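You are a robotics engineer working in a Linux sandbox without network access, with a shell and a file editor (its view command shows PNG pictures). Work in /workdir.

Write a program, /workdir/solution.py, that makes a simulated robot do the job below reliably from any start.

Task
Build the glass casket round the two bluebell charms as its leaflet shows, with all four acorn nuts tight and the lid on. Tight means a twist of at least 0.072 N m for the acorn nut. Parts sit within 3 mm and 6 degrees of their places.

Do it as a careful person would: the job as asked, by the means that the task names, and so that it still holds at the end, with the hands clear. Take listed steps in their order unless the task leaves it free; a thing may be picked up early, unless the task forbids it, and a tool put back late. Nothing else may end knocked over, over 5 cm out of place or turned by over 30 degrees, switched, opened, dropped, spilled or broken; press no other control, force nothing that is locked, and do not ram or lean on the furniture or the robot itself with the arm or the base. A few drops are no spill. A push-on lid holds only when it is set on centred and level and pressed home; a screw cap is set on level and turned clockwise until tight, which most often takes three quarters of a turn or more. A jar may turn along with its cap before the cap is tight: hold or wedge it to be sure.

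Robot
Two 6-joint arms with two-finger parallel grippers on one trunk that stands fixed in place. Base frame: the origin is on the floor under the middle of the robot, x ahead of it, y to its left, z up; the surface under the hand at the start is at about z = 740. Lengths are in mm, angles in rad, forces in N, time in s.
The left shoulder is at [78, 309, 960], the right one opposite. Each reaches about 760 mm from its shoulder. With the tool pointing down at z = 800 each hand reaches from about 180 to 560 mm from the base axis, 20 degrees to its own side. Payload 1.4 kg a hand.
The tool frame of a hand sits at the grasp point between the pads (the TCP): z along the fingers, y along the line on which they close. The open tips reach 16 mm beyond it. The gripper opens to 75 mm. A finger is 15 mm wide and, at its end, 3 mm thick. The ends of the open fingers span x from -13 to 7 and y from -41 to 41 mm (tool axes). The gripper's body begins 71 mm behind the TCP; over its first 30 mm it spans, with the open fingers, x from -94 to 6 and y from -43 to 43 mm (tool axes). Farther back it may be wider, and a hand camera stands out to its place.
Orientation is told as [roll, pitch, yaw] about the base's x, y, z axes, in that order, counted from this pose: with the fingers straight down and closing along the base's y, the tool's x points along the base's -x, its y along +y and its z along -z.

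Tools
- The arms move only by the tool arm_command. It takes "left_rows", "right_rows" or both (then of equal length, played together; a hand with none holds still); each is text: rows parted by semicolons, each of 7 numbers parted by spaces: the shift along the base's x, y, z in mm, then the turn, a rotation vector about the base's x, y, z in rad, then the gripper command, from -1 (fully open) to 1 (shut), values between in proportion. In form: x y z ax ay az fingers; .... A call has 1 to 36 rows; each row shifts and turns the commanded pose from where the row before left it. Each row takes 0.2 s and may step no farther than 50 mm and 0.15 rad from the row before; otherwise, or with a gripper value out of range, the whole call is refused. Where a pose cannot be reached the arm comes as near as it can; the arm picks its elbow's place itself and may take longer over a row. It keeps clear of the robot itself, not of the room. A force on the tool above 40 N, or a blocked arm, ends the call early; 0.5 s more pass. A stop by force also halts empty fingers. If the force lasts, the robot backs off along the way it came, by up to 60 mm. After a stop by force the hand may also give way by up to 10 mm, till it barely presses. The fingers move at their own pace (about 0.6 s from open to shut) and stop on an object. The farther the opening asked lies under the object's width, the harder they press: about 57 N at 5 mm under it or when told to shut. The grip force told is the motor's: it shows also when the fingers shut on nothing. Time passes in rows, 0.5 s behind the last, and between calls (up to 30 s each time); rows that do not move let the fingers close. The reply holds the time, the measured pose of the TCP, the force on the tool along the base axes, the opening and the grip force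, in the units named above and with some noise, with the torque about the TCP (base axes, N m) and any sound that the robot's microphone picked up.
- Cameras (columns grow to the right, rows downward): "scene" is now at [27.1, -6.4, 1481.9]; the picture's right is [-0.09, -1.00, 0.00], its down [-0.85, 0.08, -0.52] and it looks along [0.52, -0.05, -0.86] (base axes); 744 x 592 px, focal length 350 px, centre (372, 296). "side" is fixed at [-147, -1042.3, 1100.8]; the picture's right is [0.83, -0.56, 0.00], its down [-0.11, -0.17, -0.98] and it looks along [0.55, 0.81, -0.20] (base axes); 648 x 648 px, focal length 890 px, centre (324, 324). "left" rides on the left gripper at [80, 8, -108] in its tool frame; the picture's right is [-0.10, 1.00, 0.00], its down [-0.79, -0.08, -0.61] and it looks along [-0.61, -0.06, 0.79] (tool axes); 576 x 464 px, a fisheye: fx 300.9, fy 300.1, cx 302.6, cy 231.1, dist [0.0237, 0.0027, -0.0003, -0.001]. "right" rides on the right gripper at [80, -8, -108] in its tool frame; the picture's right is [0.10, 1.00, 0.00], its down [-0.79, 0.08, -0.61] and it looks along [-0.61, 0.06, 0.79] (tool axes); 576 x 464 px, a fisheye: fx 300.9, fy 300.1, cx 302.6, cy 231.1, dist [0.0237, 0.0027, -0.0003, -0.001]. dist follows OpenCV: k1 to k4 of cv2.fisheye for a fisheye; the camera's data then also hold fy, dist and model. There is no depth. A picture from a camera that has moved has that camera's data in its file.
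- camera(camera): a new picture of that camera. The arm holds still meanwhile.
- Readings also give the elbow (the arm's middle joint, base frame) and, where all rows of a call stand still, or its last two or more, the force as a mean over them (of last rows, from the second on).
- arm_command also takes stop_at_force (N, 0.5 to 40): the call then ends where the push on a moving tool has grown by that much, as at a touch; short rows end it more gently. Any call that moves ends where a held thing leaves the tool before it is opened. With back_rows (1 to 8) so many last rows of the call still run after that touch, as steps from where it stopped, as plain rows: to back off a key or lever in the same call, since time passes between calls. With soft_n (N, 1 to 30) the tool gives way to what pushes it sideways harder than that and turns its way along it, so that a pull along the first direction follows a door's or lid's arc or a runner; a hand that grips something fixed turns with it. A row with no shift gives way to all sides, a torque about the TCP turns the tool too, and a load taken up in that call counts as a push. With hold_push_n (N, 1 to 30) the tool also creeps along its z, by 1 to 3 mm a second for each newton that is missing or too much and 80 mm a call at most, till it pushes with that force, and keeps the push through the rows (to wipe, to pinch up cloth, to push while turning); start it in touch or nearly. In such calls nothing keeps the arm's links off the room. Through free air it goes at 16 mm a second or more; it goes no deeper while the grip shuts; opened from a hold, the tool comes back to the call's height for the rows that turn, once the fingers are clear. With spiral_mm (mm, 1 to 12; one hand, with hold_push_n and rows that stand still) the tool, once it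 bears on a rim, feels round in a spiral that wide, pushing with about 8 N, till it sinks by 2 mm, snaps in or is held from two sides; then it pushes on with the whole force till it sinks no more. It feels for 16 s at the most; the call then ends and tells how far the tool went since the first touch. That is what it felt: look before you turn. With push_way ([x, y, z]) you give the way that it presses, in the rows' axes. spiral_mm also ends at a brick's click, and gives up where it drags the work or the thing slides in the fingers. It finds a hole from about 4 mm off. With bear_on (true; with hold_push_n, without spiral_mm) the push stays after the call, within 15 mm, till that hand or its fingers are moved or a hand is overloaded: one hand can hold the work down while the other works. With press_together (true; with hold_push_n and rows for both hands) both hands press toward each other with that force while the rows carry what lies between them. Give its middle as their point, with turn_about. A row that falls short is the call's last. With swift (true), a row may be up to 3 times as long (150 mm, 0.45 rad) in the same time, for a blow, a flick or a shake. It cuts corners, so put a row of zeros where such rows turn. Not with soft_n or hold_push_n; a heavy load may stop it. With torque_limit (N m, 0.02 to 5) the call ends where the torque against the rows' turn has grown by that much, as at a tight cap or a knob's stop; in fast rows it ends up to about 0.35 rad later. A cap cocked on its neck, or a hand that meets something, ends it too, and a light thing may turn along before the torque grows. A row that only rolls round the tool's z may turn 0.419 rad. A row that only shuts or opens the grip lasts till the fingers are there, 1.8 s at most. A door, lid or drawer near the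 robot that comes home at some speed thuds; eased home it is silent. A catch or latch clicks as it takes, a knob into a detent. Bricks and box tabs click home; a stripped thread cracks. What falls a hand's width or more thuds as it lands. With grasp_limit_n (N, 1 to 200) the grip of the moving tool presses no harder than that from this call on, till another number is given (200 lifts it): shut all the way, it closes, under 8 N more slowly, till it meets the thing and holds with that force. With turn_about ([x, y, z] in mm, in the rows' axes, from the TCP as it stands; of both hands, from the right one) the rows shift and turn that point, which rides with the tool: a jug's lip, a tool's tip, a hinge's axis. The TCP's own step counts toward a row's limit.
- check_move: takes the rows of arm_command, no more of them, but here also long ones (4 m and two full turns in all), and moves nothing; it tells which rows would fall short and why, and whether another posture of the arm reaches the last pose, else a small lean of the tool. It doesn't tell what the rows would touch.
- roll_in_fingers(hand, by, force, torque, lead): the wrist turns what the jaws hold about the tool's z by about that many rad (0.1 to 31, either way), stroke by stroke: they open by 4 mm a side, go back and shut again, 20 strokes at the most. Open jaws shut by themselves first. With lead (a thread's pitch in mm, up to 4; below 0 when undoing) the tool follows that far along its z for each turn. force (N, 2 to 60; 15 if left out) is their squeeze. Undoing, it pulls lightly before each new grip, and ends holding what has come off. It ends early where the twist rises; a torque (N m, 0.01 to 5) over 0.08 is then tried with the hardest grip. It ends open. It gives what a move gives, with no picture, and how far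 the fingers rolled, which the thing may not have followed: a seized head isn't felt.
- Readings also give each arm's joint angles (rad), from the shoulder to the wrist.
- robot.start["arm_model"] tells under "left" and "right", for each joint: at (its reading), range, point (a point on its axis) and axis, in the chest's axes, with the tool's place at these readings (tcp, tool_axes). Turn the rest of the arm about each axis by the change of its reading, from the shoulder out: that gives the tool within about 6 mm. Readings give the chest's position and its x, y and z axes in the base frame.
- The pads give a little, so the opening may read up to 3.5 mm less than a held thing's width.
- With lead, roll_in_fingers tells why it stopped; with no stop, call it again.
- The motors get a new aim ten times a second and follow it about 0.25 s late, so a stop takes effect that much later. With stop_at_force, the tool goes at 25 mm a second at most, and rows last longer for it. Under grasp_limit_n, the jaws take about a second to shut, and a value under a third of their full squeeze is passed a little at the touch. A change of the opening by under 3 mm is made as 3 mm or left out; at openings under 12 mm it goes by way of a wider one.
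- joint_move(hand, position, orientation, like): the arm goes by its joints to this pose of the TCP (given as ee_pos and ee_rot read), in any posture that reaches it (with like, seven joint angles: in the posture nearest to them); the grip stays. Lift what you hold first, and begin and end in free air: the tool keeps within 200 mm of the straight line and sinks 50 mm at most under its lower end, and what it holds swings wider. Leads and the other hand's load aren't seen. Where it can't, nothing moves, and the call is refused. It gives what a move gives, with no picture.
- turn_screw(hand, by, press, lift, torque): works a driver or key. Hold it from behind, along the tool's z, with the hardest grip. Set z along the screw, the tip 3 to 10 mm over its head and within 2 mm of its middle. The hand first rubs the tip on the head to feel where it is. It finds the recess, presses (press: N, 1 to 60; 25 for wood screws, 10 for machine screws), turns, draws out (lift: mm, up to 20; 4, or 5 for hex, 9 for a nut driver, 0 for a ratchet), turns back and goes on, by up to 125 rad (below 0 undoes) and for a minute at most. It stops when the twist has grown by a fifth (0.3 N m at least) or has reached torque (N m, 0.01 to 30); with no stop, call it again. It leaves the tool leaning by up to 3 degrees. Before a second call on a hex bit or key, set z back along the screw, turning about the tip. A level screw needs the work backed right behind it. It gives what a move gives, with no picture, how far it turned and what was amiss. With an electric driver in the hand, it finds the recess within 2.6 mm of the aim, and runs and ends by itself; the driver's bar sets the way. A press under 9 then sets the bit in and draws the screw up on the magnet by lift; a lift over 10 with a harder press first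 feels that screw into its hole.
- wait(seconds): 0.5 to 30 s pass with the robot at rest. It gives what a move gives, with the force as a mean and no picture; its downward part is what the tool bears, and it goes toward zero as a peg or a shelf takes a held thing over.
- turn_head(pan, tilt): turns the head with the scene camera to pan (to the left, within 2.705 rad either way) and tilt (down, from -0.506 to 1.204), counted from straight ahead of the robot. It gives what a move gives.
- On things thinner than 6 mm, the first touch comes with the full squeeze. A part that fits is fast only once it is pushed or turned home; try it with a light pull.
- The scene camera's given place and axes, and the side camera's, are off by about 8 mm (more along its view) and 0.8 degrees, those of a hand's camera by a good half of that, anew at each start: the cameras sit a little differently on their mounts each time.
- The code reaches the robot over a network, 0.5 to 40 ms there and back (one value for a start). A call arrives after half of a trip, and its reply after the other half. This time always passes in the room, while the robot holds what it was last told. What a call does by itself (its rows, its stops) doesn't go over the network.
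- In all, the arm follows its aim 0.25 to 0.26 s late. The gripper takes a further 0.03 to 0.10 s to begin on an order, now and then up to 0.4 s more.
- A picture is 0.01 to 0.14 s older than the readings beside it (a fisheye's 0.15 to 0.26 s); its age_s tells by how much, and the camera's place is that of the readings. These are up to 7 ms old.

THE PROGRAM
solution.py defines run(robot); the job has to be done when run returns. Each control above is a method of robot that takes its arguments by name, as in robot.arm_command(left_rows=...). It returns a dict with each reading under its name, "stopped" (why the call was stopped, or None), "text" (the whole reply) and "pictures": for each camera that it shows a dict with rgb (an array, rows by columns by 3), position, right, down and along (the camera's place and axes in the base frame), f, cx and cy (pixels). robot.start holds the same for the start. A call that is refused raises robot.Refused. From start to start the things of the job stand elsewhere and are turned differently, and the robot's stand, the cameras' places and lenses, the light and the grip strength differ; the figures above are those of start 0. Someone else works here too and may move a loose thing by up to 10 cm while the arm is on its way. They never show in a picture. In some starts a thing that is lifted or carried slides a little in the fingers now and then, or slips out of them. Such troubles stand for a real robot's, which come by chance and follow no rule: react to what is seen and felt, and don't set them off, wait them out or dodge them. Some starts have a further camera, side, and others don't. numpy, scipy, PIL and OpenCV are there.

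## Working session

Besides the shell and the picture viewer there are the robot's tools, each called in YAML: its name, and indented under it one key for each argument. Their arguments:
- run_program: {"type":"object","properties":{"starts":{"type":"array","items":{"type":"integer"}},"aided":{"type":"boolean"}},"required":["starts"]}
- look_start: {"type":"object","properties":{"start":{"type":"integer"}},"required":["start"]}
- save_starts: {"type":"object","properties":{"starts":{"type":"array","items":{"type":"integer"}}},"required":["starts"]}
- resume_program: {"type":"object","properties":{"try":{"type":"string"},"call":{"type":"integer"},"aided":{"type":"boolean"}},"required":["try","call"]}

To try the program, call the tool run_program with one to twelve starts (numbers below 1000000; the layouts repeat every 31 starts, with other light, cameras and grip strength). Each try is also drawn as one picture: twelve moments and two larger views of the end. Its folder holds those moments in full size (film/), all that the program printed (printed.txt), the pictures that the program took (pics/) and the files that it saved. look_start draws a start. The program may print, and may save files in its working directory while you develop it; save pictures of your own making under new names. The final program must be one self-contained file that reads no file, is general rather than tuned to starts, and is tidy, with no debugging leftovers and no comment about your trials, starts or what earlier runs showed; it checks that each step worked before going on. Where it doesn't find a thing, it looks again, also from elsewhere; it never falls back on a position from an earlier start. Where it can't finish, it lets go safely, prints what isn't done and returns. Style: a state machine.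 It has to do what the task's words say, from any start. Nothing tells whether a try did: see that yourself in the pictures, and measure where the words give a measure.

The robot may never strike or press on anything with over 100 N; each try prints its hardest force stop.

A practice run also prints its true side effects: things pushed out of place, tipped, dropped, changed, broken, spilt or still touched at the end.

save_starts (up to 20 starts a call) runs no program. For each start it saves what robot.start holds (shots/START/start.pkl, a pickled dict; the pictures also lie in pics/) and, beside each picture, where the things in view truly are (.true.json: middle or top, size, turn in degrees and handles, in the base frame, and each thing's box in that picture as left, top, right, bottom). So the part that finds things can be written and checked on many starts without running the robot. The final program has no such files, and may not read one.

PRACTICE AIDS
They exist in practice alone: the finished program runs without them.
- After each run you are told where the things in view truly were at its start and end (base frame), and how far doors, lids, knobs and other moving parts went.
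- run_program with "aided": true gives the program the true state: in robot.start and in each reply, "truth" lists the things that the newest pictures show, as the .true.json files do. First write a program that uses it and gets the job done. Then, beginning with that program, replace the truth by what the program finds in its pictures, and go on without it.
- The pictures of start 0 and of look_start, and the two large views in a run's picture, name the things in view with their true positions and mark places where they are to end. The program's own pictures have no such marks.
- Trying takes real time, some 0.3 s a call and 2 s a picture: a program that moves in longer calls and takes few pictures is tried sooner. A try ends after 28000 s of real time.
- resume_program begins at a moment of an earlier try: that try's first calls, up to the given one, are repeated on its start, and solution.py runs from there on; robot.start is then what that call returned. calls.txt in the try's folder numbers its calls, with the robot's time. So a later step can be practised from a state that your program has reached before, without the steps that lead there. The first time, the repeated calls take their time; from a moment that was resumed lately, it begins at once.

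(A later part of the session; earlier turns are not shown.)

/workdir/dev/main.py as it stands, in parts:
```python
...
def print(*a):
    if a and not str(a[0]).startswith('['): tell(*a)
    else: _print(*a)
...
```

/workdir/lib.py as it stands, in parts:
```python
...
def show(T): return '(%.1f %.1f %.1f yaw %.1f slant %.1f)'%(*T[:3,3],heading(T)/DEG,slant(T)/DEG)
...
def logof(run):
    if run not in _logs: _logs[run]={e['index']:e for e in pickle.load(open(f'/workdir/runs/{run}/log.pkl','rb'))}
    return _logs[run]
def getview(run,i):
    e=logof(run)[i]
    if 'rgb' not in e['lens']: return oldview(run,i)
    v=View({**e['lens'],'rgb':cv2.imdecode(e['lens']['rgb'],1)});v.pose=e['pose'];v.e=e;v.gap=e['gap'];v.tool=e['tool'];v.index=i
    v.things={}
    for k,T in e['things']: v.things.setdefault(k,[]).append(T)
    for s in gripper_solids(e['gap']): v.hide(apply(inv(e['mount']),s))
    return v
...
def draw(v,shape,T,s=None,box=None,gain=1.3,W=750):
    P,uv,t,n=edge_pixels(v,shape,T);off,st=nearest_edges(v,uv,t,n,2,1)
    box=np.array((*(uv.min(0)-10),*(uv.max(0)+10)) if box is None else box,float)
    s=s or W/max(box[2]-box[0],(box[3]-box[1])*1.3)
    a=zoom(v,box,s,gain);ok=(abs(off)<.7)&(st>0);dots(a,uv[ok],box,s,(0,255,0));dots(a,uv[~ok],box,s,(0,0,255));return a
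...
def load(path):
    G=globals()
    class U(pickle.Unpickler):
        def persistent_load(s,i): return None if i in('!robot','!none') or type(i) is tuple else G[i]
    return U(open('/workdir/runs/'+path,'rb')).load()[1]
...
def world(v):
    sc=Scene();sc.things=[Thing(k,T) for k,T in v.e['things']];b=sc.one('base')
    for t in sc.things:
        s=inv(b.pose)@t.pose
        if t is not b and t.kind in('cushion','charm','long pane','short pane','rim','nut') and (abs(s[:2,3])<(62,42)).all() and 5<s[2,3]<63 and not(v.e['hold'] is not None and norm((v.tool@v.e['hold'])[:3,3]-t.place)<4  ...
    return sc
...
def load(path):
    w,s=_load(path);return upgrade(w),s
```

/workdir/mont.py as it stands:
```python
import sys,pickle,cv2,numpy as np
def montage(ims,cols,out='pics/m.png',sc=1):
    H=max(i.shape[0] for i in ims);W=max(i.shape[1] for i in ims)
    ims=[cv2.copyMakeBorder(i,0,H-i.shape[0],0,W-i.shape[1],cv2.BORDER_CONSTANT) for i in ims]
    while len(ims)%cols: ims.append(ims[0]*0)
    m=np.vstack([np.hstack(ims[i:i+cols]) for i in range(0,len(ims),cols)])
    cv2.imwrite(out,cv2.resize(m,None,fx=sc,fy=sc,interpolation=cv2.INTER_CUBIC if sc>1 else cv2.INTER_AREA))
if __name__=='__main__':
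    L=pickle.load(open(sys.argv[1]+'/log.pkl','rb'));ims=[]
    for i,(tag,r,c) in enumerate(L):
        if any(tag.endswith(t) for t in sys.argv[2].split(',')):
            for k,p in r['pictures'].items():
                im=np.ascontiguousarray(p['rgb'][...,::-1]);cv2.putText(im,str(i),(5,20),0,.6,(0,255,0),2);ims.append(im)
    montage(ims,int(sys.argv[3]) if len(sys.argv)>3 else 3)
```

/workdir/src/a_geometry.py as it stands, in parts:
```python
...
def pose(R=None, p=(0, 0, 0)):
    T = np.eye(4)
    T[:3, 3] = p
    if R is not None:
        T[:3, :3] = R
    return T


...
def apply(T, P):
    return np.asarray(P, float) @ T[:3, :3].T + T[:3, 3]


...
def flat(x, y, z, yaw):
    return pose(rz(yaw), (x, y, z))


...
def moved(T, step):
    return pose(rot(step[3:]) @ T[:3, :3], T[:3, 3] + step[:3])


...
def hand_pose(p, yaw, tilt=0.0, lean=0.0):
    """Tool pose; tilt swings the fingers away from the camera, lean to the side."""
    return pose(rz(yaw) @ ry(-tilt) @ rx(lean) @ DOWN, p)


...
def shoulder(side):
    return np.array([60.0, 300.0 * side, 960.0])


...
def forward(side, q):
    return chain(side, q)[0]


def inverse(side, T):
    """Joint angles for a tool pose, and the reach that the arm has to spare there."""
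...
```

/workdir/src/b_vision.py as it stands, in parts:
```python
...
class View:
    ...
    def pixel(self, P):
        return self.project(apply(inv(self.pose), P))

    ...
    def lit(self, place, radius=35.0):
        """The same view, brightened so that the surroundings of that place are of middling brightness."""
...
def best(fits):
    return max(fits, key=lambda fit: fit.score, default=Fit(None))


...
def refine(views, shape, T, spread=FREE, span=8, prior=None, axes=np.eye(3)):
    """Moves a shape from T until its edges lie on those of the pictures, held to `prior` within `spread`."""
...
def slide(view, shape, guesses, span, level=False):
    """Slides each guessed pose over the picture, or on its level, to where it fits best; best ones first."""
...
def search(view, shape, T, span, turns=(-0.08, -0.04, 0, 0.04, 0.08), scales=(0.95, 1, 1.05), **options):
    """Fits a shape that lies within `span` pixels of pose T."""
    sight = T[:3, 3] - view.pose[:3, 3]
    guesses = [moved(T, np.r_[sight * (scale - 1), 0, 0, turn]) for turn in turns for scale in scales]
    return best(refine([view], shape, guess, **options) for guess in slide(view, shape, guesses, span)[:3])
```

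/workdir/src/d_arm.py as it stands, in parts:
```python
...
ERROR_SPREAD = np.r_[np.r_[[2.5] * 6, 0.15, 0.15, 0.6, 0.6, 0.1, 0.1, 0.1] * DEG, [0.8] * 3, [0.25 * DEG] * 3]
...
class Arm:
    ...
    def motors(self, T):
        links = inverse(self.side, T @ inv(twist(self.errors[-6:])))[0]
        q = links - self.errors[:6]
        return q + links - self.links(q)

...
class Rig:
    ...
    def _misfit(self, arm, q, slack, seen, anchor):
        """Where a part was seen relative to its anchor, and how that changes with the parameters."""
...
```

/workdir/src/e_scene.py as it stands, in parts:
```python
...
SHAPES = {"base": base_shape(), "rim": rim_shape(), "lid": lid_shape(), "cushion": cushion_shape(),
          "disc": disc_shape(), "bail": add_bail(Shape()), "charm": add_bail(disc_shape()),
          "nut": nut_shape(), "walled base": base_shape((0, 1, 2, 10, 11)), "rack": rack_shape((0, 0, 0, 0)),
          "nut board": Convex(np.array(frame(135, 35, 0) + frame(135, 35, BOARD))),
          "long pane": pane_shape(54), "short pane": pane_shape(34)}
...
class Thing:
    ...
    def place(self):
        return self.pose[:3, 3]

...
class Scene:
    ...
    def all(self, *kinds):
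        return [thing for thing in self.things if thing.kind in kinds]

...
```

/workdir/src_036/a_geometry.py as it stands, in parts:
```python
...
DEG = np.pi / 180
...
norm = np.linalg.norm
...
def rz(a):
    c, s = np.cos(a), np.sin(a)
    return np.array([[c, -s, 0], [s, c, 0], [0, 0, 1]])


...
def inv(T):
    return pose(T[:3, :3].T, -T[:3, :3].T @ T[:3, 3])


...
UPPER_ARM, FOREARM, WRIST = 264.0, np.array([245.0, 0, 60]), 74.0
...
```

```bash
cd /workdir; export OMP_NUM_THREADS=1; cat > t.py <<'E'
from lib import *
run='037_start69'
print(list(logof(run)))
ims=[]
for i in (288,290,292,308,310,312):
    v=getview(run,i);sc=world(v)
    ch=max(sc.all('charm'),key=lambda c:c.place[0])
    c=v.pixel(ch.middle)
    ims.append(draw(v,SHAPES['charm'],ch.pose,box=(c[0]-110,c[1]-80,c[0]+110,c[1]+80),W=560))
montage(ims,3)
E
python3 t.py; cat dev/dbg.py; cat dev/main.py
```

```text
[267, 269, 285, 288, 290, 292, 305, 308, 310, 312, 325, 328, 330, 343, 355, 368, 373, 390]
import pickle, time, traceback, io, base64, zlib
np.set_printoptions(precision=2, suppress=True, linewidth=170)
LOG=[]
CALLS=[0]
def say(*a): print('[%d]'%CALLS[0],*[np.round(x,2) if isinstance(x,(float,np.floating)) else x for x in a])
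def show(T): return '(%.1f %.1f %.1f yaw %.1f slant %.1f)'%(*T[:3,3],heading(T)/DEG,slant(T)/DEG)
def dif(A,B):
    e=between(A,B);return '(%.2f %.2f %.2f | %.2f %.2f %.2f)'%(*e[:3],*e[3:]/DEG)
class Spy:
    def __init__(s,r): s.r=r; s.start=r.start; s.Refused=r.Refused; s.last_truth=None; s.see(r.start)
    def see(s,rep):
        if rep.get('truth'): s.last_truth=rep['truth']
    def __getattr__(s,n):
        def f(**k):
            CALLS[0]+=1
            rep=getattr(s.r,n)(**k); s.see(rep)
            if rep.get('stopped'): say('STOP',n,rep['stopped'])
            if 'sound' in rep.get('text','') or 'hear' in rep.get('text',''): say('SOUND',[l for l in rep['text'].split('\n') if 'sound' in l or 'hear' in l])
            return rep
        return f
_look=Arm.look
def look(self,*a,**k):
    v=_look(self,*a,**k); v.index=CALLS[0]
    LOG.append(dict(index=v.index,arm=self.name,q=v.q,slack=v.slack,gap=v.gap,pose=v.pose,tool=self.pose,mount=self.mount,errors=self.errors.copy(),lens={k:x for k,x in v.picture.items()},
        things=[(t.kind,t.pose.copy()) for t in self.scene.things],hold=self.hold,truth=self.rig.robot.last_truth))
    LOG[-1]['lens']['rgb']=cv2.imencode('.png',v.rgb)[1]
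    return v
Arm.look=look
def dump(): pickle.dump(LOG,open('log.pkl','wb'))
class _P(pickle.Pickler):
    def persistent_id(s,o):
        if isinstance(o,type) and globals().get(o.__name__) is o: return o.__name__
        if isinstance(o,Spy): return '!robot'
        if isinstance(o,View): return ('!view',{k:v for k,v in o.picture.items() if k!='rgb'},cv2.imencode('.png',o.hidden)[1].tobytes())
def checkpoint(name,obj):
    f=io.BytesIO();_P(f).dump((CALLS[0],obj));open('ck_%s.pkl'%name,'wb').write(f.getvalue());say('CHECKPOINT',name)
def blank(lens,h):
    h=cv2.imdecode(np.frombuffer(h,np.uint8),0);v=View({**lens,'rgb':np.zeros(h.shape+(3,),np.uint8)});v.hidden=h;return v
def restore(robot,data=None):
    class U(pickle.Unpickler):
        def persistent_load(s,i): return robot if i=='!robot' else None if i=='!none' else blank(*i[1:]) if type(i) is tuple else globals()[i]
    CALLS[0],obj=U(io.BytesIO(data or zlib.decompress(base64.b64decode(RESUME[min(RESUME,key=lambda t:abs(t-robot.start['time']))])))).load()
    w=obj[0];old=w.__dict__.pop('seated',[])
    for t in w.scene.things: t.__dict__.setdefault('seated',t in old);t.__dict__.setdefault('failures',[])
    if not w.scene.all('guard'): w.scene.add('guard',np.eye(4))
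    return obj
def truth_of(robot,name): return [t for t in robot.last_truth if t['name']==name]
def truth_survey(rig):
    robot=rig.robot;sc=rig.scene
    for a in rig.arms: a.swing([hand_pose((230,470*a.side,970),.7*a.side)]);a.parked=True
    rig.call('turn_head',pan=0,tilt=.95);robot.camera(camera='scene')
    for n,k,z in(('casket base','base',740),('casket rim','rim',757),('casket lid','lid',740),('velvet cushion','cushion',740),('casket rim','rim board',740),('acorn board','nut board',740)):
        for t in truth_of(robot,n): sc.add(k,flat(*t['centre'][:2],z,(t['yaw']+90*(k=='nut board'))*DEG))
    ps=sorted(truth_of(robot,'long pane')+truth_of(robot,'short pane'),key=lambda t:t['centre'][0])
    c=np.mean([t['centre'] for t in ps],0);R=sc.add('rack',flat(*c[:2],740,ps[0]['yaw']*DEG))
    for k,t in enumerate(ps): R.parts[sc.add(t['name'],R.pose@shift(0,(k-1.5)*48,8))]=shift(0,(k-1.5)*48,8)
    for t in truth_of(robot,'bluebell charm'):
        T=flat(*t['centre'][:2],t['centre'][2]-6,t['yaw']*DEG+np.pi/2);sc.add('charm',T)
    for t in truth_of(robot,'acorn nut'):
        sc.add('nut',shift(*t['centre'])@pose(rz(t['yaw']*DEG)@rx(t['tilt']*DEG))@shift(z=-9))
def guarded(f):
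    def run(robot):
        t0=time.time()
        try: f(Spy(robot))
        except Exception: print(traceback.format_exc()[-600:])
        finally: dump();say('real time',time.time()-t0)
    return run
MOVES=[]
_send=Arm.send
def send(self,aims,hold=2,**o):
    q0=self.q;r=_send(self,aims,hold,**o)
    MOVES.append(dict(call=CALLS[0],arm=self.name,known=self.aim_known,q0=q0,q=self.q,qa=inverse(self.side,self.aim)[0],n=len(aims),hold=hold,force=self.force,pose=self.pose,gap=self.gap,opt=o));return r
Arm.send=send
_dump=dump
def dump(): _dump();pickle.dump(MOVES,open('moves.pkl','wb'))
_sight=sight
def sight(rig,view,thing,*a,**k):
    old=thing.pose;an=thing.anchor;r=_sight(rig,view,thing,*a,**k)
    if not QUIET or not r: say('sight',view.arm.name,thing.kind,r,dif(old,thing.pose),an,thing.anchor)
    return r
QUIET=False
_say=say
DETAIL=[]
def say(*a):
    line='[%d] '%CALLS[0]+' '.join(str(np.round(x,2) if isinstance(x,(float,np.floating)) else x) for x in a)
    DETAIL.append(line)
    if not QUIET: print(line)
def tell(*a): say(*a);QUIET and print(DETAIL[-1])
_dump2=dump
def dump(): _dump2();open('detail.txt','w').write('\n'.join(DETAIL)+'\n')
def sight(rig,view,thing,*a,**k):
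    old=thing.pose;an=thing.anchor;r=_sight(rig,view,thing,*a,**k);say('sight',view.arm.name,thing.kind,r,dif(old,thing.pose),an,thing.anchor);return r
STOP_AT=globals().get('STOP_AT');START_AT=globals().get('START_AT')
_print=print
def print(*a):
    if a and not str(a[0]).startswith('['): tell(*a)
    else: _print(*a)
@guarded
def run(robot):
    if robot.start['time']>0: w,state=restore(robot);state=START_AT or state;w.setbacks=0
    else: w,state=Builder(robot),'survey';pickle.dump(robot.last_truth,open('truth0.pkl','wb'))
    t0=time.time()
    while state is not None and state!=STOP_AT:
        say('STATE',state,round(time.time()-t0),getattr(w,'reply',{}).get('time'))
        state=w.step(state)
        checkpoint('%04d_%s'%(CALLS[0],state),(w,state))
        if w.setbacks>MAXSET: break
    tell('END',state,'setbacks',w.setbacks,'tight',len(w.tight),'seated',sum(t.seated for t in w.scene.things))
```

View /workdir/pics/m.png

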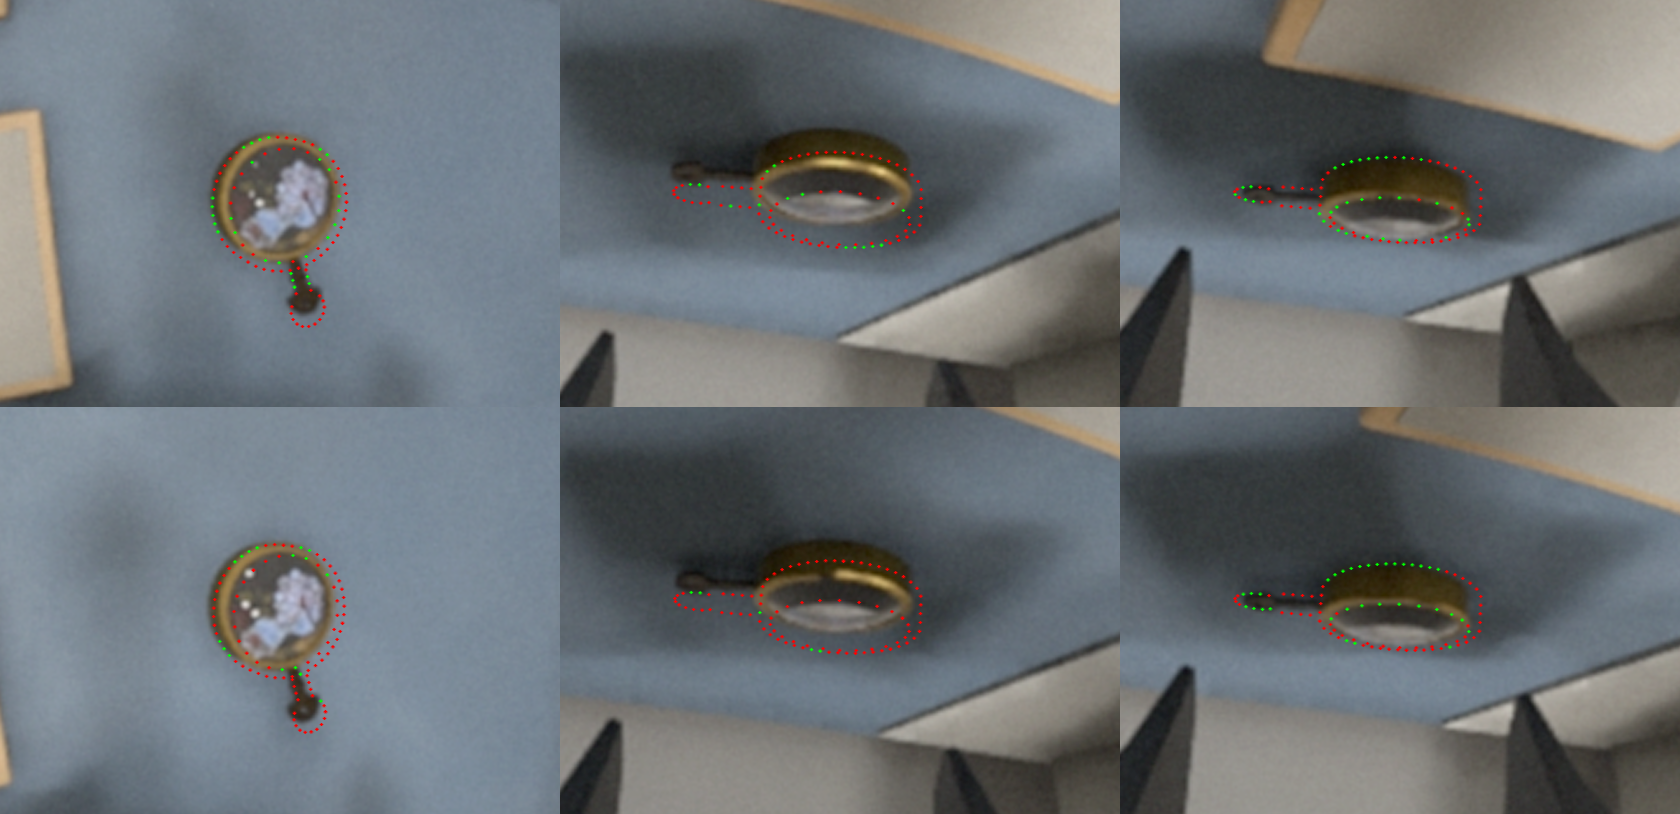

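```bash
cd /workdir; export OMP_NUM_THREADS=1; cat > t.py <<'E'
from lib import *
run='037_start69'
ims=[]
for i in (285,288,290,292,305,308,310,312,325,328):
    v=getview(run,i);sc=world(v)
    ch=max(sc.all('charm'),key=lambda c:c.place[0])
    v2=v.lit(ch.place)
    sight_=ch.place-v.pose[:3,3]
    g=[moved(ch.pose,np.r_[sight_*(s-1),0,0,0]) for s in np.arange(.9,1.2,.02)]
    f=best(refine([v2],SHAPES['charm'],T,(20,20,20,.01,.01,.1),4) for T in slide(v2,SHAPES['charm'],g,25)[:6])
    print(i,show(ch.pose),'->',show(f.pose),round(f.score,2),np.sqrt(np.diag(np.linalg.inv(f.information+np.diag([0,0,0,1e4,1e4,0]))))[:3], 'cam',v.pose[:3,3], v.q)
    c=v.pixel(ch.middle)
    if i in (288,290,292,308,310,312): ims.append(draw(v,SHAPES['charm'],f.pose,box=(c[0]-110,c[1]-80,c[0]+110,c[1]+80),W=560))
montage(ims,3)
E
python3 t.py; grep -h -B6 " touch" runs/036_*/detail.txt | grep -E "take|touch" | cut -c1-120 | awk '/take/{t=$3" "$4" "$6" "$9" "$10} /touch/{print t,$3}' | sort -k3 -n | tail -50 | column -c 200
```

```text
Traceback (most recent call last):
  File "/workdir/t.py", line 11, in <module>
    print(i,show(ch.pose),'->',show(f.pose),round(f.score,2),np.sqrt(np.diag(np.linalg.inv(f.information+np.diag([0,0,0,1e4,1e4,0]))))[:3], 'cam',v.pose[:3,3], v.q)
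                                                                                                                                                                ^^^
AttributeError: 'View' object has no attribute 'q'
bash: column: command not found
```

View /workdir/pics/m.png

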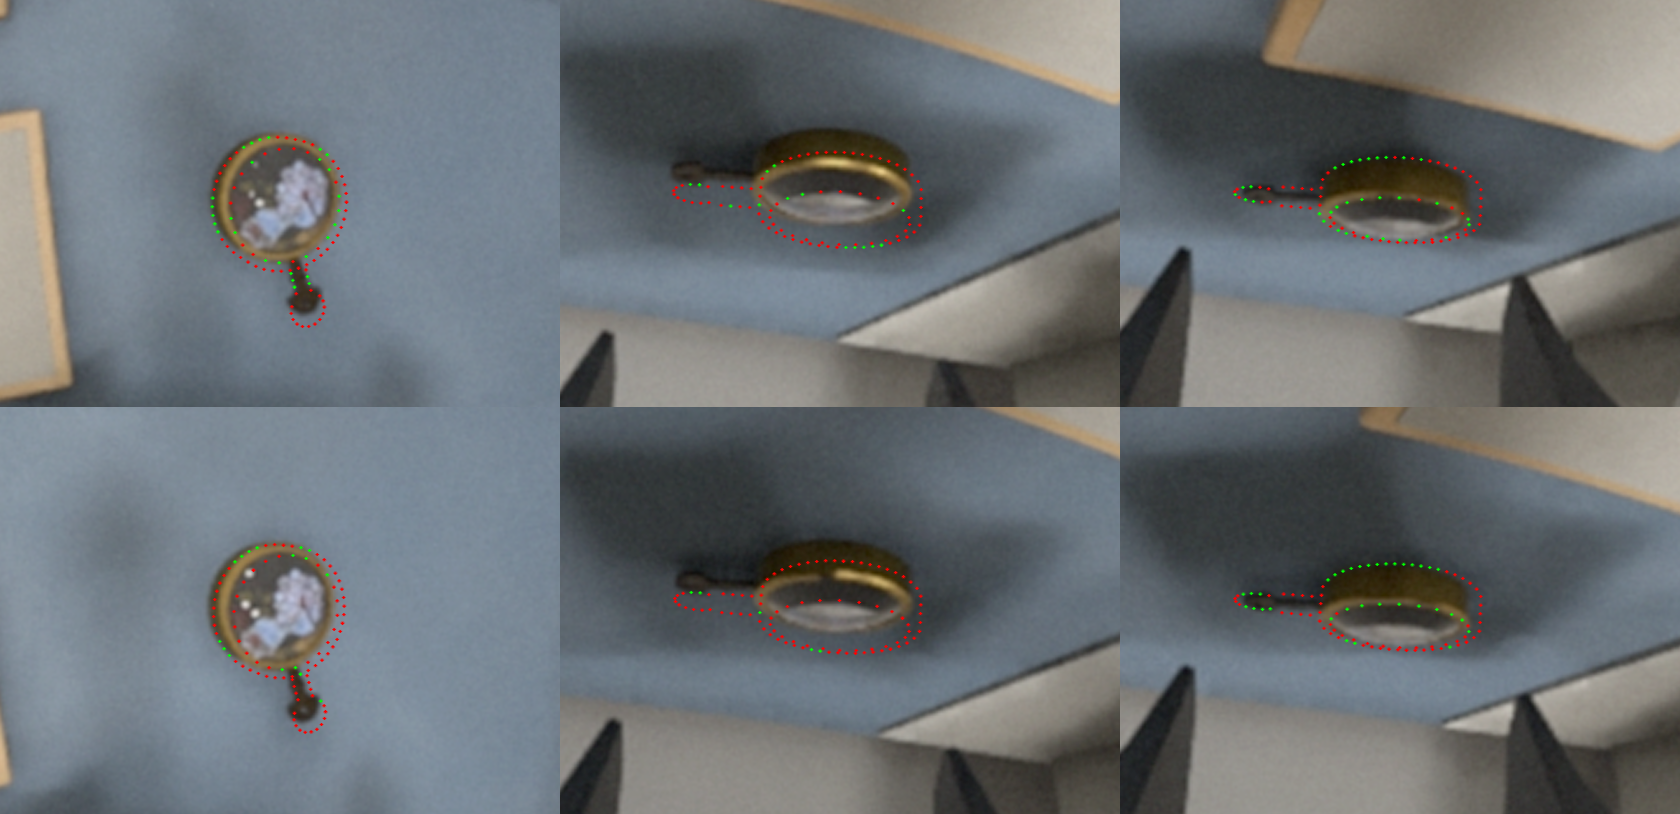

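```bash
cd /workdir; export OMP_NUM_THREADS=1; sed -i 's/, v.q)/)/' t.py; python3 t.py; cat > t2.py <<'E'
import glob,re,numpy as np
rows=[]
for f in sorted(glob.glob('runs/036_*/detail.txt')):
    for l in open(f):
        m=re.search(r'take (.*?) (left|right) tilt (-?\d+) cost \S+ \((\S+) (\S+)',l)
        if m: t=m.groups()
        m=re.search(r'touch (\S+)',l)
        if m: rows.append((round(np.hypot(float(t[3])-60,float(t[4])-(300 if t[1]=='left' else -300))),int(t[2]),float(m.group(1)),f[14:16]))
print([r for r in sorted(rows) if r[0]>480]);a=np.array([r[:3] for r in rows if r[0]<=480]);print(len(a),np.percentile(a[:,2],[0,10,50,90,100]))
E
python3 t2.py
```

```text
285 (688.4 -127.0 740.0 yaw 0.0 slant 0.0) -> (689.8 -124.1 735.9 yaw -0.3 slant 0.4) 0.44 [0.23 0.26 0.7 ] cam [ 631.37 -189.04  926.99]
288 (688.9 -125.2 739.8 yaw -73.3 slant 0.0) -> (690.6 -124.5 732.9 yaw -72.3 slant 0.5) 0.58 [0.29 0.14 0.65] cam [611.94 -93.71 924.59]
290 (688.4 -123.4 739.9 yaw -74.0 slant 0.0) -> (689.8 -125.0 733.8 yaw -70.2 slant 1.5) 0.5 [0.7  0.29 0.35] cam [ 549.75 -182.53  809.03]
292 (679.4 -127.9 739.8 yaw -74.2 slant 0.0) -> (690.8 -124.6 735.4 yaw -69.8 slant 0.4) 0.44 [0.88 0.36 0.32] cam [ 536.11 -186.38  796.58]
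305 (704.9 -136.0 740.0 yaw 0.0 slant 0.0) -> (706.0 -133.3 735.6 yaw -0.7 slant 0.5) 0.42 [0.24 0.27 0.75] cam [ 647.48 -198.47  924.95]
308 (705.0 -134.5 739.8 yaw -73.3 slant 0.0) -> (706.4 -134.1 732.7 yaw -72.0 slant 0.5) 0.55 [0.35 0.14 0.67] cam [ 612.64 -105.56  918.66]
310 (703.6 -132.8 739.8 yaw -74.0 slant 0.0) -> (706.7 -133.3 733.5 yaw -69.6 slant 1.1) 0.49 [0.73 0.29 0.34] cam [ 562.37 -190.93  806.14]
312 (695.0 -136.7 739.7 yaw -74.6 slant 0.0) -> (707.0 -133.3 734.6 yaw -72.5 slant 0.6) 0.46 [0.82 0.31 0.31] cam [ 551.16 -193.88  798.29]
325 (718.4 -146.5 740.0 yaw 0.0 slant 0.0) -> (720.1 -142.9 735.0 yaw -1.9 slant 0.4) 0.43 [0.24 0.26 0.71] cam [ 658.97 -207.04  925.11]
328 (718.9 -144.3 739.8 yaw -74.7 slant 0.0) -> (720.1 -144.2 731.4 yaw -73.0 slant 0.8) 0.55 [0.43 0.15 0.82] cam [ 614.41 -116.89  940.7 ]
[(485, 45, -1.71, '67'), (487, 20, -1.93, '65'), (488, 0, -0.81, '66'), (496, 0, 0.45, '67'), (496, 10, -2.32, '62'), (497, 0, -2.15, '68'), (505, 15, -1.79, '66'), (518, 20, -1.84, '73'), (522, 40, 1.47, '67'), (538, 20, 0.06, '75'), (559, 45, -2.9, '62'), (565, 45, 4.52, '71'), (567, 45, 4.53, '71'), (568, 45, 4.82, '71'), (570, 45, 4.71, '71'), (570, 45, 4.74, '71'), (574, 40, -4.05, '62'), (578, 30, -2.21, '70'), (583, 35, -2.96, '62'), (621, 40, -1.57, '65'), (629, 45, -3.27, '62'), (645, 45, 3.43, '75'), (651, 45, -4.66, '73'), (651, 45, -2.57, '73'), (659, 45, -2.37, '66'), (672, 45, -1.23, '65')]
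56 [-4.12  -2.435 -1.155  1.055  2.4  ]
```

```bash
cd /workdir; export OMP_NUM_THREADS=1; cat > t2.py <<'E'
from lib import *
def zstd(w,arm,T):
    q=arm.motors(T);seen=inv(T@arm.mount)@flat(*apply(T,(0,0,16)),0)
    m,J=w._misfit(arm,q,0,seen,0);n=2*len(ERROR_SPREAD)
    return np.sqrt(np.diag(J[:,:n]@w.covariance[:n,:n]@J[:,:n].T))[2]
for d in sorted(glob.glob('runs/036_*')):
    cks=sorted(glob.glob(d+'/ck_*'))
    ck=[c for c in cks if 'fit_cushion' in c or 'fit_charms' in c]
    if not ck: continue
    w,s=load(ck[0][5:])
    out=[]
    for arm in w.arms:
        out.append([zstd(w,arm,hand_pose(shoulder(arm.side)*(1,1,0)+rz(-.3*arm.side)@(r,0,752),-.3*arm.side,t*DEG)) for r,t in((350,0),(520,20),(650,45))])
        ext=[round(UPPER_ARM+norm(FOREARM)-inverse(arm.side,forward(arm.side,s_[1]))[1]) for s_ in w.sightings if s_[0] is arm]
        out[-1]+= [min(ext),max(ext),len(ext)]
    print(d[-2:],np.array(out).ravel(),w.right.errors[:10]/DEG)
E
python3 t2.py
```

```text
62 [  0.42   0.36   0.6  300.   489.    14.     0.43   0.35   0.59 266.   494.    13.  ] [-1.04 -0.49  1.02  0.09  0.75 -3.93  0.06 -0.02  0.66  0.04]
64 [  0.36   0.43   0.8  222.   496.    13.     0.49   0.36   0.59 267.   491.    11.  ] [ 0.36 -0.73  1.4  -1.12  0.75  1.83  0.09 -0.01  0.25  0.53]
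65 [  0.35   0.34   0.62 251.   494.    15.     0.45   0.33   0.41 297.   491.    16.  ] [ 1.94 -0.2   0.07 -1.75  1.03 -0.24  0.04 -0.06  0.6   0.27]
66 [  0.47   0.41   0.72 342.   499.    11.     0.53   0.37   0.52 276.   499.    10.  ] [ 0.5  -0.73  1.41  0.41 -0.76  0.54  0.1   0.05 -0.04  0.71]
67 [  0.7    0.48   0.73 336.   486.     8.     0.35   0.46   0.89 238.   492.    13.  ] [-0.71 -0.18  0.25 -0.77 -0.25 -0.69  0.04 -0.    0.57 -0.17]
68 [  0.36   0.42   0.75 222.   494.    14.     0.51   0.42   0.53 268.   493.    11.  ] [ 2.46  0.    0.38 -1.36  2.17 -1.7   0.06  0.04  0.22  0.17]
69 [  0.45   0.49   0.85 229.   489.    11.     0.58   0.39   0.48 325.   498.    11.  ] [-0.43 -0.92  2.17  0.99 -1.44 -1.85  0.1   0.14 -0.28  0.83]
70 [  0.41   0.41   0.82 272.   486.    11.     0.61   0.36   0.61 313.   493.    11.  ] [ 1.46 -0.22  0.29 -1.45  0.02 -1.81  0.07 -0.04  0.18  0.11]
71 [  0.39   0.38   0.66 281.   494.    12.     0.53   0.38   0.52 314.   493.    15.  ] [-0.35 -0.29  0.32 -1.05 -0.54  1.78  0.08 -0.06  0.16  0.33]
73 [  0.62   0.45   0.83 323.   490.    10.     0.54   0.41   0.71 277.   496.    11.  ] [ 1.31 -0.65  0.79 -3.25  1.24 -0.39  0.06  0.1   0.52  0.03]
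75 [  0.51   0.34   0.47 315.   495.    16.     0.59   0.39   0.5  303.   498.    11.  ] [ 1.22 -0.57  0.65 -2.94  0.12 -1.44  0.07 -0.04  0.33  0.36]
76 [  0.42   0.41   0.76 238.   491.    10.     0.44   0.35   0.53 305.   499.    13.  ] [-0.5  -0.37  1.05  0.97  0.35 -2.86  0.08 -0.03  0.5   0.22]
```

```bash
cd /workdir; cat src/k_builder.py
```

```text
# ---------------------------------------------------------------- the job

CUSHION_SEATS = [flat(0, 0, FLOOR, turn) for turn in HALVES]
SLOTS = {"long pane": [flat(0, y, FLOOR, 0) for y in (37, -37)], "short pane": [flat(x, 0, FLOOR, np.pi / 2) for x in (57, -57)]}
RIM_SEATS = [flat(0, 0, POST_TOP, turn) for turn in HALVES]
LID_SEATS = [flat(0, 0, POST_TOP - 2, turn) for turn in HALVES]
BAIL_TIP, PANE_FACE = 35.2, 35.5
FOOTPRINT = np.array(patch(65, 45, 4, 16))
SETBACKS_IN_A_ROW, SETBACKS_IN_ALL, IDLE_STEPS = 10, 45, 40


class Builder(Fastener):
    """The states. Each does one piece of the job, checks it, and names the state that follows."""

    def __init__(self, robot):
        super().__init__(robot)
        self.nuts, self.tight = {}, set()
        self.lost, self.interrupted = [], None
        self.progress = self.setbacks = self.recent_setbacks = self.idle_steps = 0

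    def step(self, state):
        self.attempt = None
        try:
            following = getattr(self, state)()
        except Exception as trouble:
            print("%s: %s" % (state, trouble))
            say(*[] if isinstance(trouble, Trouble) else [print(traceback.format_exc()[-900:])])
            self.note_setback(state, trouble)
            following = "recover"
        self.idle_steps += 1
        progress = sum(thing.seated for thing in self.scene.things) + len(self.tight)
        if progress > self.progress:
            self.progress, self.recent_setbacks, self.idle_steps = progress, 0, 0
        stuck = self.recent_setbacks > SETBACKS_IN_A_ROW or self.setbacks > SETBACKS_IN_ALL or self.idle_steps > IDLE_STEPS
        return None if following is None or state == "give_up" else "give_up" if stuck else following

    def note_setback(self, state, trouble):
        self.setbacks, self.recent_setbacks = self.setbacks + 1, self.recent_setbacks + 1
        if isinstance(trouble, Lost) and trouble.thing not in self.lost:
            self.lost.append(trouble.thing)
        if self.attempt is not None:
            thing, chosen = self.attempt
            thing.failures.append((chosen.arm, chosen.grip))
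        if state != "recover":
            self.interrupted = state

    def unseated(self, *kinds):
        return [thing for thing in self.scene.all(*kinds) if not thing.seated]

    def survey(self):
        self.take_stock()
        self.calibrate_arms()
        return "find_parts"

    def find_parts(self):
        if self.missing():
            self.search_table((self.scene.all("nut board") + [self.base])[0].place)
        return "place_base"

    def choose_site(self):
        """A place for the casket where an upright hand reaches each stud, and the panes' and the rim's arms reach well."""
        loose, rack = self.scene.all("cushion", "lid", *SMALL), self.scene.one("rack")
        pane_arm, rim_arm = self.nearest_arm(rack.place), self.nearest_arm(self.scene.one("rim").place)
        sites, marks = [], np.c_[np.vstack([STUDS, (0, 37), (0, -37), (57, 0), (-57, 0)]), np.zeros(8)]
        for x, y, yaw in itertools.product(range(280, 471, 10), range(-160, 161, 10), np.arange(12) * np.pi / 12):
            T = flat(x, y, TABLE, yaw)
            points = apply(T, marks)[:, :2]
            studs = np.min([norm(points[:4] - shoulder(side)[:2], axis=1) for side in (1, -1)], axis=0)
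            slots = norm(points[4:] - shoulder(pane_arm.side)[:2], axis=1)
            over = np.r_[studs - 415, (slots - 450) * 0.6, (rim_arm.distance((x, y)) - 470) * 0.6, (290 - points[:4, 0]) * 1.5]
            if studs.max() < 462:
                sites.append(((np.maximum(over, 0) ** 2).sum() / 150, T))
        chosen, least = None, np.inf
        for cost, T in sorted(sites, key=lambda site: site[0]):
            if cost >= least:
                break
            points = apply(T, FOOTPRINT)
            edge = self.scene.inside(points).min()
            room = self.scene.clearance(points, [self.base, *loose], table=False)
            if min(edge, room) > 4:
                cost += max(20 - edge, 0) / 2 + max(25 - room, 0) / 3 + max(60 - rack.distance(points).min(), 0) / 6
                cost += sum(4 for thing in loose if thing.distance(points).min() < 20)
                chosen, least = (T, cost) if cost < least else (chosen, least)
        if chosen is None:
            raise Trouble("no room to build the casket")
        say('site', show(chosen), least)
        return Thing("base", chosen)

    def place_base(self):
        self.site = self.site or self.choose_site()
        miss = between(self.base.pose, self.site.pose)
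        if norm(miss[:2]) < 10 and abs(wrap(miss[5], np.pi)) < 0.12:
            self.site = None
            return "fit_cushion"
        points = apply(self.site.pose, FOOTPRINT)
        in_the_way = [thing for thing in self.scene.all("cushion", "lid", *SMALL) if thing.distance(points).min() < 20]
        if in_the_way:
            self.put_aside(in_the_way[0])
            return "place_base"
        chosen = plan(self, self.base, [(self.site.pose @ pose(rz(turn)), 0) for turn in HALVES])
        if chosen is None:
            self.free(self.base)
            return "place_base"
        self.shift_to(self.base, chosen)
        self.look_again(chosen.arm, self.base)
        return "place_base"

    def seat_of(self, chosen):
        return inv(self.base.pose) @ chosen.target

    def leave(self, arm, seat, opening, within):
        """Lets go of a part in the casket. It counts as seated if it is seen within those bounds (mm across, mm up, tilt, turn)."""
        thing = arm.held
        release(arm, opening, 50)
        self.base.parts[thing] = seat
        self.base.put(self.base.pose)
        found = self.inspect(arm, thing)
        miss = between(seat, found)
        bounds = np.minimum(np.array(within) * (1 + 0.2 * thing.misses), (2.8, 2.8, 5.5, 5.5))
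        fits = (np.array([norm(miss[:2]), abs(miss[2]), norm(miss[3:5]) / DEG, abs(miss[5]) / DEG]) < bounds).all()
        if thing.kind == "charm":
            fits &= abs(apply(found, (BAIL_TIP, 0, 0))[1]) < PANE_FACE + 0.5 + 0.3 * thing.misses
        if not fits or thing.kind in ("cushion", "charm"):
            self.base.parts[thing] = found
            self.base.put(self.base.pose)
        if not fits:
            thing.misses += 1
            raise Trouble("the %s is not in its place" % thing.kind)
        thing.seated = True

    def fit_cushion(self):
        for cushion in self.unseated("cushion"):
            chosen = self.plan_for(cushion, CUSHION_SEATS)
            seat, arm = self.seat_of(chosen), self.fetch(cushion, chosen)
            self.line_up(arm, seat, 3.5, 0.6)
            self.leave(arm, seat, 66, (1.8, 1.5, 2, 2.5))
        return "fit_charms"

    def charm_seats(self):
        """The free recesses. Both bails point the same way across the casket, and keep clear of the panes."""
        cushion, seats = self.base.parts[self.scene.one("cushion")], []
        for x, y, _ in apply(cushion, [(RECESS, 0, 0), (-RECESS, 0, 0)]):
            seats += [flat(x, np.clip(-0.8 * way, y - 0.6, y + 0.6), FLOOR + RECESS_FLOOR, way * np.pi / 2)
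                      for way in (1, -1) if way * cushion[1, 3] < 0.6]
        for taken in (self.base.parts[charm] for charm in self.scene.all("charm") if charm.seated):
            seats = [seat for seat in seats if seat[0, 3] * taken[0, 3] < 0 < seat[1, 0] * taken[1, 0]]
        return seats

    def fit_charms(self):
        charms = self.unseated("charm")
        if not charms:
            return "fit_panes"
        charm = min(charms, key=lambda charm: (norm((charm.place - self.base.place)[:2]) > 60, pick_cost(self, charm)))
        chosen = self.plan_for(charm, self.charm_seats())
        seat, arm = self.seat_of(chosen), self.fetch(charm, chosen)
        self.line_up(arm, seat, 3.8, 0.6)
        self.leave(arm, seat, 40, (2, 1.6, 3.5, 4))
        return "fit_charms"

    def fit_panes(self):
        rack, panes = self.scene.one("rack"), self.unseated(*SLOTS)
        if not panes:
            return "return_rack"
        taken = [self.base.parts[pane][:3, 3] for pane in self.scene.all(*SLOTS) if pane.seated]
        plans = [(plan(self, pane, [(self.base.pose @ slot @ pose(rz(turn)), 0) for slot in SLOTS[pane.kind] for turn in HALVES
                                    if all(norm(slot[:3, 3] - place) > 5 for place in taken)], end_cost=seating_cost), pane)
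                 for pane in [pane for pane in panes if pane in self.base.parts] or panes]
        chosen, pane = min(plans, key=lambda entry: np.inf if entry[0] is None else entry[0].cost)
        if chosen is None or chosen.cost > 30 and pane in rack.parts:
            sliding = self.plan_rack() if pane in rack.parts else None
            if sliding is not None or chosen is None:
                self.slide_rack(sliding)
                return "fit_panes"
        seat, arm = self.seat_of(chosen), self.fetch(pane, chosen)
        self.insert(arm, seat, POST_TOP - FLOOR, 0.5)
        self.leave(arm, seat, 12, (2.4, 2, 4, 4))
        return "fit_panes"

    def return_rack(self):
        if self.rack_home is None:
            return "gather_nuts"
        away = between(self.rack_home, self.scene.one("rack").pose)
        chosen = self.plan_rack_home() if norm(away[:2]) > 38 or abs(away[5]) > 22 * DEG else None
        if chosen is None:
            return "gather_nuts"
        self.slide_rack(chosen)
        return "return_rack"

    def gather_nuts(self):
        """Brings far nuts near while the rim is still there to rake with."""
        for nut in self.unseated("nut") if self.unseated("rim") else ():
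            if pick_cost(self, nut) > 12:
                if not nut.studied:
                    self.study(nut)
                chosen = self.uprighting(nut, self.arms) or plan(self, nut, self.resting_poses(nut))
                if chosen is None or chosen.cost > 40:
                    self.free(nut)
                else:
                    self.shift_to(nut, chosen)
                    self.study(nut)
                return "gather_nuts"
        return "fit_rim"

    def fit_rim(self):
        for rim in self.unseated("rim"):
            chosen = self.plan_for(rim, RIM_SEATS)
            seat, arm = self.seat_of(chosen), self.fetch(rim, chosen)
            self.insert(arm, seat, STUD_TOP - POST_TOP, 0.6)
            self.leave(arm, seat, 24, (2, 1.8, 2, 2))
        return "fit_nuts"

    def fit_nuts(self):
        for k, nut in self.nuts.items():
            self.run_down(nut, STUDS[k])
        free = [k for k in range(4) if k not in self.nuts]
        if not free:
            return "tighten_nuts"
        k, nut = min(itertools.product(free, self.unseated("nut")),
                     key=lambda pair: self.stud_arm(STUDS[pair[0]]).distance(pair[1].middle))
        self.start_nut(self.fetch(nut, self.plan_nut(nut, STUDS[k])), STUDS[k])
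        self.nuts[k], nut.seated = nut, True
        return "fit_nuts"

    def tighten_nuts(self):
        for k in (0, 2, 1, 3):
            if self.nuts[k] not in self.tight:
                self.tighten(self.nuts[k], STUDS[k])
                self.tight.add(self.nuts[k])
        return "fit_lid"

    def fit_lid(self):
        for lid in self.unseated("lid"):
            chosen = self.plan_for(lid, LID_SEATS)
            seat, arm = self.seat_of(chosen), self.fetch(lid, chosen)
            self.insert(arm, seat, 6, 0.6, 22)
            self.leave(arm, seat, 34, (2, 1.8, 2, 2.5))
        return "finish"

    def finish(self):
        for arm in self.arms:
            arm.grip = -1.0
            arm.park()
        return None

    def clear_hands(self):
        for arm in self.arms:
            if arm.busy or arm.room(arm.pose) < 10:
                if arm.held is None and arm.gap > 3:
                    arm.open_to(max(arm.gap, 26))
                arm.rise(40)
            arm.busy = False
        for arm in self.arms:
            if arm.held is not None:
                self.put_back(arm)

    def forget(self, thing):
        """Takes a charm or nut out of the scene, to be sought anew."""
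        self.scene.things.remove(thing)
        self.base.parts.pop(thing, None)
        self.nuts = {k: nut for k, nut in self.nuts.items() if nut is not thing}

    def find_pane(self, pane):
        """Looks whether a pane has dropped into one of the casket's slots or back into its groove."""
        rack = self.scene.one("rack")
        for holder, seats in ((self.base, SLOTS[pane.kind]), (rack, [rack.parts.get(pane, pane.groove)])):
            holder.parts.pop(pane, None)
            for seat in seats:
                if all(norm((seat - other)[:3, 3]) > 5 for other in holder.parts.values()):
                    T = holder.pose @ seat
                    view = self.look_at(T[:3, 3] + 25 * UP, wrap(heading(T) + np.pi / 2 - self.nearest_arm(T[:3, 3]).azimuth(T[:3, 3]), np.pi), 70)
                    sight(self, view, holder)
                    fit = best(refine([view], pane.shape, holder.pose @ seat @ shift(x), (6, 0.5, 0.5, 0.05, 0.005, 0.005), axes=T[:3, :3])
                               for x in (range(-18, 19, 6) if holder is rack else [0]))
                    say('   pane', holder.kind, fit.score, dif(T, fit.pose))
                    if fit.score > 0.4:
                        holder.parts[pane] = inv(holder.pose) @ fit.pose
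                        return holder.put(holder.pose)
        raise Lost(pane, "is not found")

    def recover(self):
        """Gets the hands free and clear, and finds again what was lost."""
        self.clear_hands()
        near = self.base.place
        while self.lost:
            thing = self.lost[-1]
            if thing.kind in SMALL and thing in self.scene.things:
                self.forget(thing)
                near = thing.middle
            elif thing.kind in PANES:
                self.find_pane(thing)
            elif thing.kind in LARGE:
                self.base.parts.pop(thing, None)
                self.find_again(thing)
            self.lost.pop()
        if self.interrupted != "survey" and self.missing():
            self.search_table(near, self.interrupted != "find_parts")
        return "fit_nuts" if self.interrupted == "tighten_nuts" else self.interrupted

    def give_up(self):
        lacking = [thing.kind for thing in self.unseated("cushion", "charm", *SLOTS, "rim", "nut", "lid")] + self.missing()
        print("Not done. Not in place: %s. Nuts tight: %d of 4." % (", ".join(lacking) or "nothing", len(self.tight)))
        self.clear_hands()
        return self.finish()


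def run(robot):
    builder, state = Builder(robot), "survey"
    while state is not None:
        state = builder.step(state)
```

```bash
cd /workdir; export OMP_NUM_THREADS=1; cat cmp.py; python3 - <<'E'
import pickle
for s in (0,5,7,12):
    d=pickle.load(open(f'shots/{s}/start.pkl','rb'));print({k:v for k,v in d.items() if 'chest' in k}, d['arm_model']['right']['tcp'] if 0 else '')
E
for s in 69 73 62; do python3 cmp.py 036_start$s; done; head -70 runs/036_start69/detail.txt | cut -c1-150 | grep -v rough
```

```text
from lib import *
import sys
for d in sorted(glob.glob('/workdir/runs/%s_start*'%sys.argv[1])):
    r=os.path.basename(d)
    if not os.path.exists(d+'/ck_survey.pkl'): print(r,'no ck');continue
    w=load(r+'/ck_survey.pkl');L=logof(r);t=pickle.load(open(d+'/truth.pkl','rb'))
    tb=[k for k in t if k['name']=='casket base'][0]
    off=w.base.place[:2]-tb['centre'][:2]
    print(r,int(r.split('start')[1])%31,'looks',len(L),'off',off.round(0),' '.join('%s%s(%d %d %d)'%(x.kind[0],'*' if x.studied else '',*(x.middle[:2]-off),slant(x.pose)/DEG) for x in w.scene.all('nut','charm')))
    print('     true',' '.join('%s(%d %d %d)'%(k['name'].split()[1][0],*k['centre'][:2],k.get('tilt',0)) for k in t if k['name'] in('acorn nut','bluebell charm')))
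{'chest position': [-0.1, 0.0, 959.9], 'chest axes': [[1.0, 0.0, 0.0], [0.0, 1.0, 0.0], [0.0, 0.0, 1.0]]} 
{'chest position': [-0.2, 0.1, 960.0], 'chest axes': [[1.0, 0.0, 0.0], [0.0, 1.0, 0.0], [0.0, 0.0, 1.0]]} 
{'chest position': [0.0, -0.1, 960.0], 'chest axes': [[1.0, 0.0, 0.0], [0.0, 1.0, 0.0], [0.0, 0.0, 1.0]]} 
{'chest position': [-0.1, 0.1, 960.1], 'chest axes': [[1.0, 0.0, 0.0], [0.0, 1.0, 0.0], [0.0, 0.0, 1.0]]} 
[0] STATE survey 0 None
[6] cushion 0.88
[6] rim board 0.94
[6] lid 0.96
[6] base 0.91
[6] rack 0.63
[6] nut board 0.82
[6] leaflet 0.86
[6] leaflet 0.76
[6] bead board 0.73
[10] sight left rack True (-8.19 -10.51 -0.02 | 0.00 0.00 -0.82) None 0
[12] sight left base True (-15.38 -12.98 0.02 | 0.00 0.00 -1.60) None 1
[14] sight left cushion True (-4.51 -10.74 0.02 | 0.00 0.00 -1.24) None 2
[16] sight left cushion True (-6.14 0.85 -0.17 | 0.00 0.00 0.17) 2 2
[18] sight left base True (-0.30 -0.34 0.15 | 0.00 0.00 0.39) 1 1
[20] sight left cushion True (0.16 0.21 -0.03 | 0.00 0.00 -0.02) 2 2
[20] sight left base True (0.78 -1.08 0.22 | 0.00 0.00 0.05) 1 1
[22] sight left cushion True (-0.83 0.55 -0.14 | 0.00 0.00 0.12) 2 2
[24] sight left base True (0.59 -0.14 0.34 | 0.00 0.00 0.05) 1 1
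[29] sight right cushion True (2.02 5.95 -0.01 | 0.00 0.00 1.05) 2 2
[31] sight right base True (-1.06 -4.34 0.10 | 0.00 0.00 -0.60) 1 1
[33] sight right lid True (-0.14 3.36 0.02 | 0.00 0.00 0.54) None 3
[35] sight right lid True (-0.03 2.63 -0.05 | 0.00 0.00 0.48) 3 3
[37] sight right base True (-0.08 -0.18 -0.26 | 0.00 0.00 -0.08) 1 1
[39] sight right lid True (0.34 1.63 0.34 | 0.00 0.00 0.14) 3 3
[41] sight right lid True (0.79 0.52 -0.08 | 0.00 0.00 0.26) 3 3
[43] sight right base True (-0.18 -0.01 -0.38 | 0.00 0.00 -0.05) 1 1
[43] CHECKPOINT 0043_find_parts
[43] STATE find_parts 104 95.4
[47]    review cushion 0.88 0.88 (-1.50 2.00 0.00 | 0.00 0.00 -0.69)
[47]    review lid 0.95 0.95 (0.50 -2.00 0.00 | 0.00 0.00 -1.05)
[47]    review base 0.9 0.9 (1.00 2.00 0.00 | 0.00 0.00 -2.12)
[47]    review rack 0.62 0.62 (1.00 -1.50 0.00 | 0.00 0.00 -1.46)
[47]    review rim 0.81 0.81 (-4.50 0.50 0.00 | 0.00 0.00 -0.33)
[47] overview 0 [('charm', array([ 667., -119.])), ('charm', array([ 366., -190.])), ('nut', array([592., 104.])), ('nut', array([484., -29.])), ('nut
[49]    study r charm 0.53 (667.4 -113.0 739.9 yaw -69.8 slant 0.0) [ 666. -114.]
[52]    study r charm 0.43 (665.1 -111.8 739.8 yaw -70.1 slant 0.0) [ 667. -113.]
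[54]    study r charm 0.54 (367.3 -183.2 744.3 yaw 177.0 slant 24.1) [ 367. -184.]
[56]    study r charm 0.47 (363.8 -182.2 745.0 yaw 170.4 slant 22.6) [ 368. -185.]
[59]    study l charm 0.06 (587.0 98.0 746.3 yaw 156.2 slant 21.6) [594. 107.]
[59]    study l nut 0.95 (589.8 109.3 746.4 yaw -20.1 slant 90.0) [594. 107.]
[61]    study l charm 0.06 (588.7 101.1 740.0 yaw -174.2 slant 0.0) [596. 107.]
[61]    study l nut 1.04 (589.1 109.3 746.4 yaw -17.0 slant 90.0) [596. 107.]
[63]    study l charm 0.13 (506.8 -40.6 746.3 yaw -19.9 slant 19.1) [489. -29.]
[63]    study l nut 1.2 (495.4 -26.2 746.4 yaw -152.5 slant 90.0) [489. -29.]
[65]    study l charm 0.11 (482.7 -18.3 746.6 yaw -173.6 slant 20.3) [489. -29.]
[65]    study l nut 1.27 (494.3 -27.6 746.5 yaw -153.4 slant 90.0) [489. -29.]
[67]    study l charm 0.11 (333.5 100.8 740.0 yaw -5.9 slant 0.0) [339. 109.]
[67]    study l nut 1.19 (343.7 106.2 746.4 yaw 142.5 slant 90.0) [339. 109.]
[69]    study l charm 0.11 (343.5 118.5 744.7 yaw -44.0 slant 20.6) [338. 110.]
[69]    study l nut 1.21 (341.6 104.7 746.4 yaw 141.9 slant 90.0) [338. 110.]
[72]    study r charm 0.16 (523.4 -95.0 746.1 yaw 92.8 slant 22.3) [ 531. -101.]
[72]    study r nut 1.29 (535.4 -96.3 746.5 yaw -138.2 slant 90.0) [ 531. -101.]
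[74]    study r charm 0.12 (527.1 -90.9 740.0 yaw -17.4 slant 0.0) [ 530. -101.]
[74]    study r nut 1.27 (533.3 -98.3 746.5 yaw -139.8 slant 90.0) [ 530. -101.]
[74] CHECKPOINT 0074_place_base
[74] STATE place_base 214 199.7
[74] site (360.0 10.0 740.0 yaw 90.0 slant 0.0) 4.45
[74] take lid right tilt 0 cost 5.08 (389.5 -12.0 740.2 yaw 17.7 slant 0.0) -> (364.0 -432.0 740.0 yaw 0.0 slant 0.0)
[76] sight right lid True (-0.14 1.19 -0.15 | 0.00 0.00 0.25) 3 3
[82] STOP arm_command stopped in row 6 (right hand): the held thing left the tool; the commanded pose is now the measured one
[82] place_base: the lid slipped out of the fingers
[82] CHECKPOINT 0082_recover
[82] STATE recover 232 215.9
```

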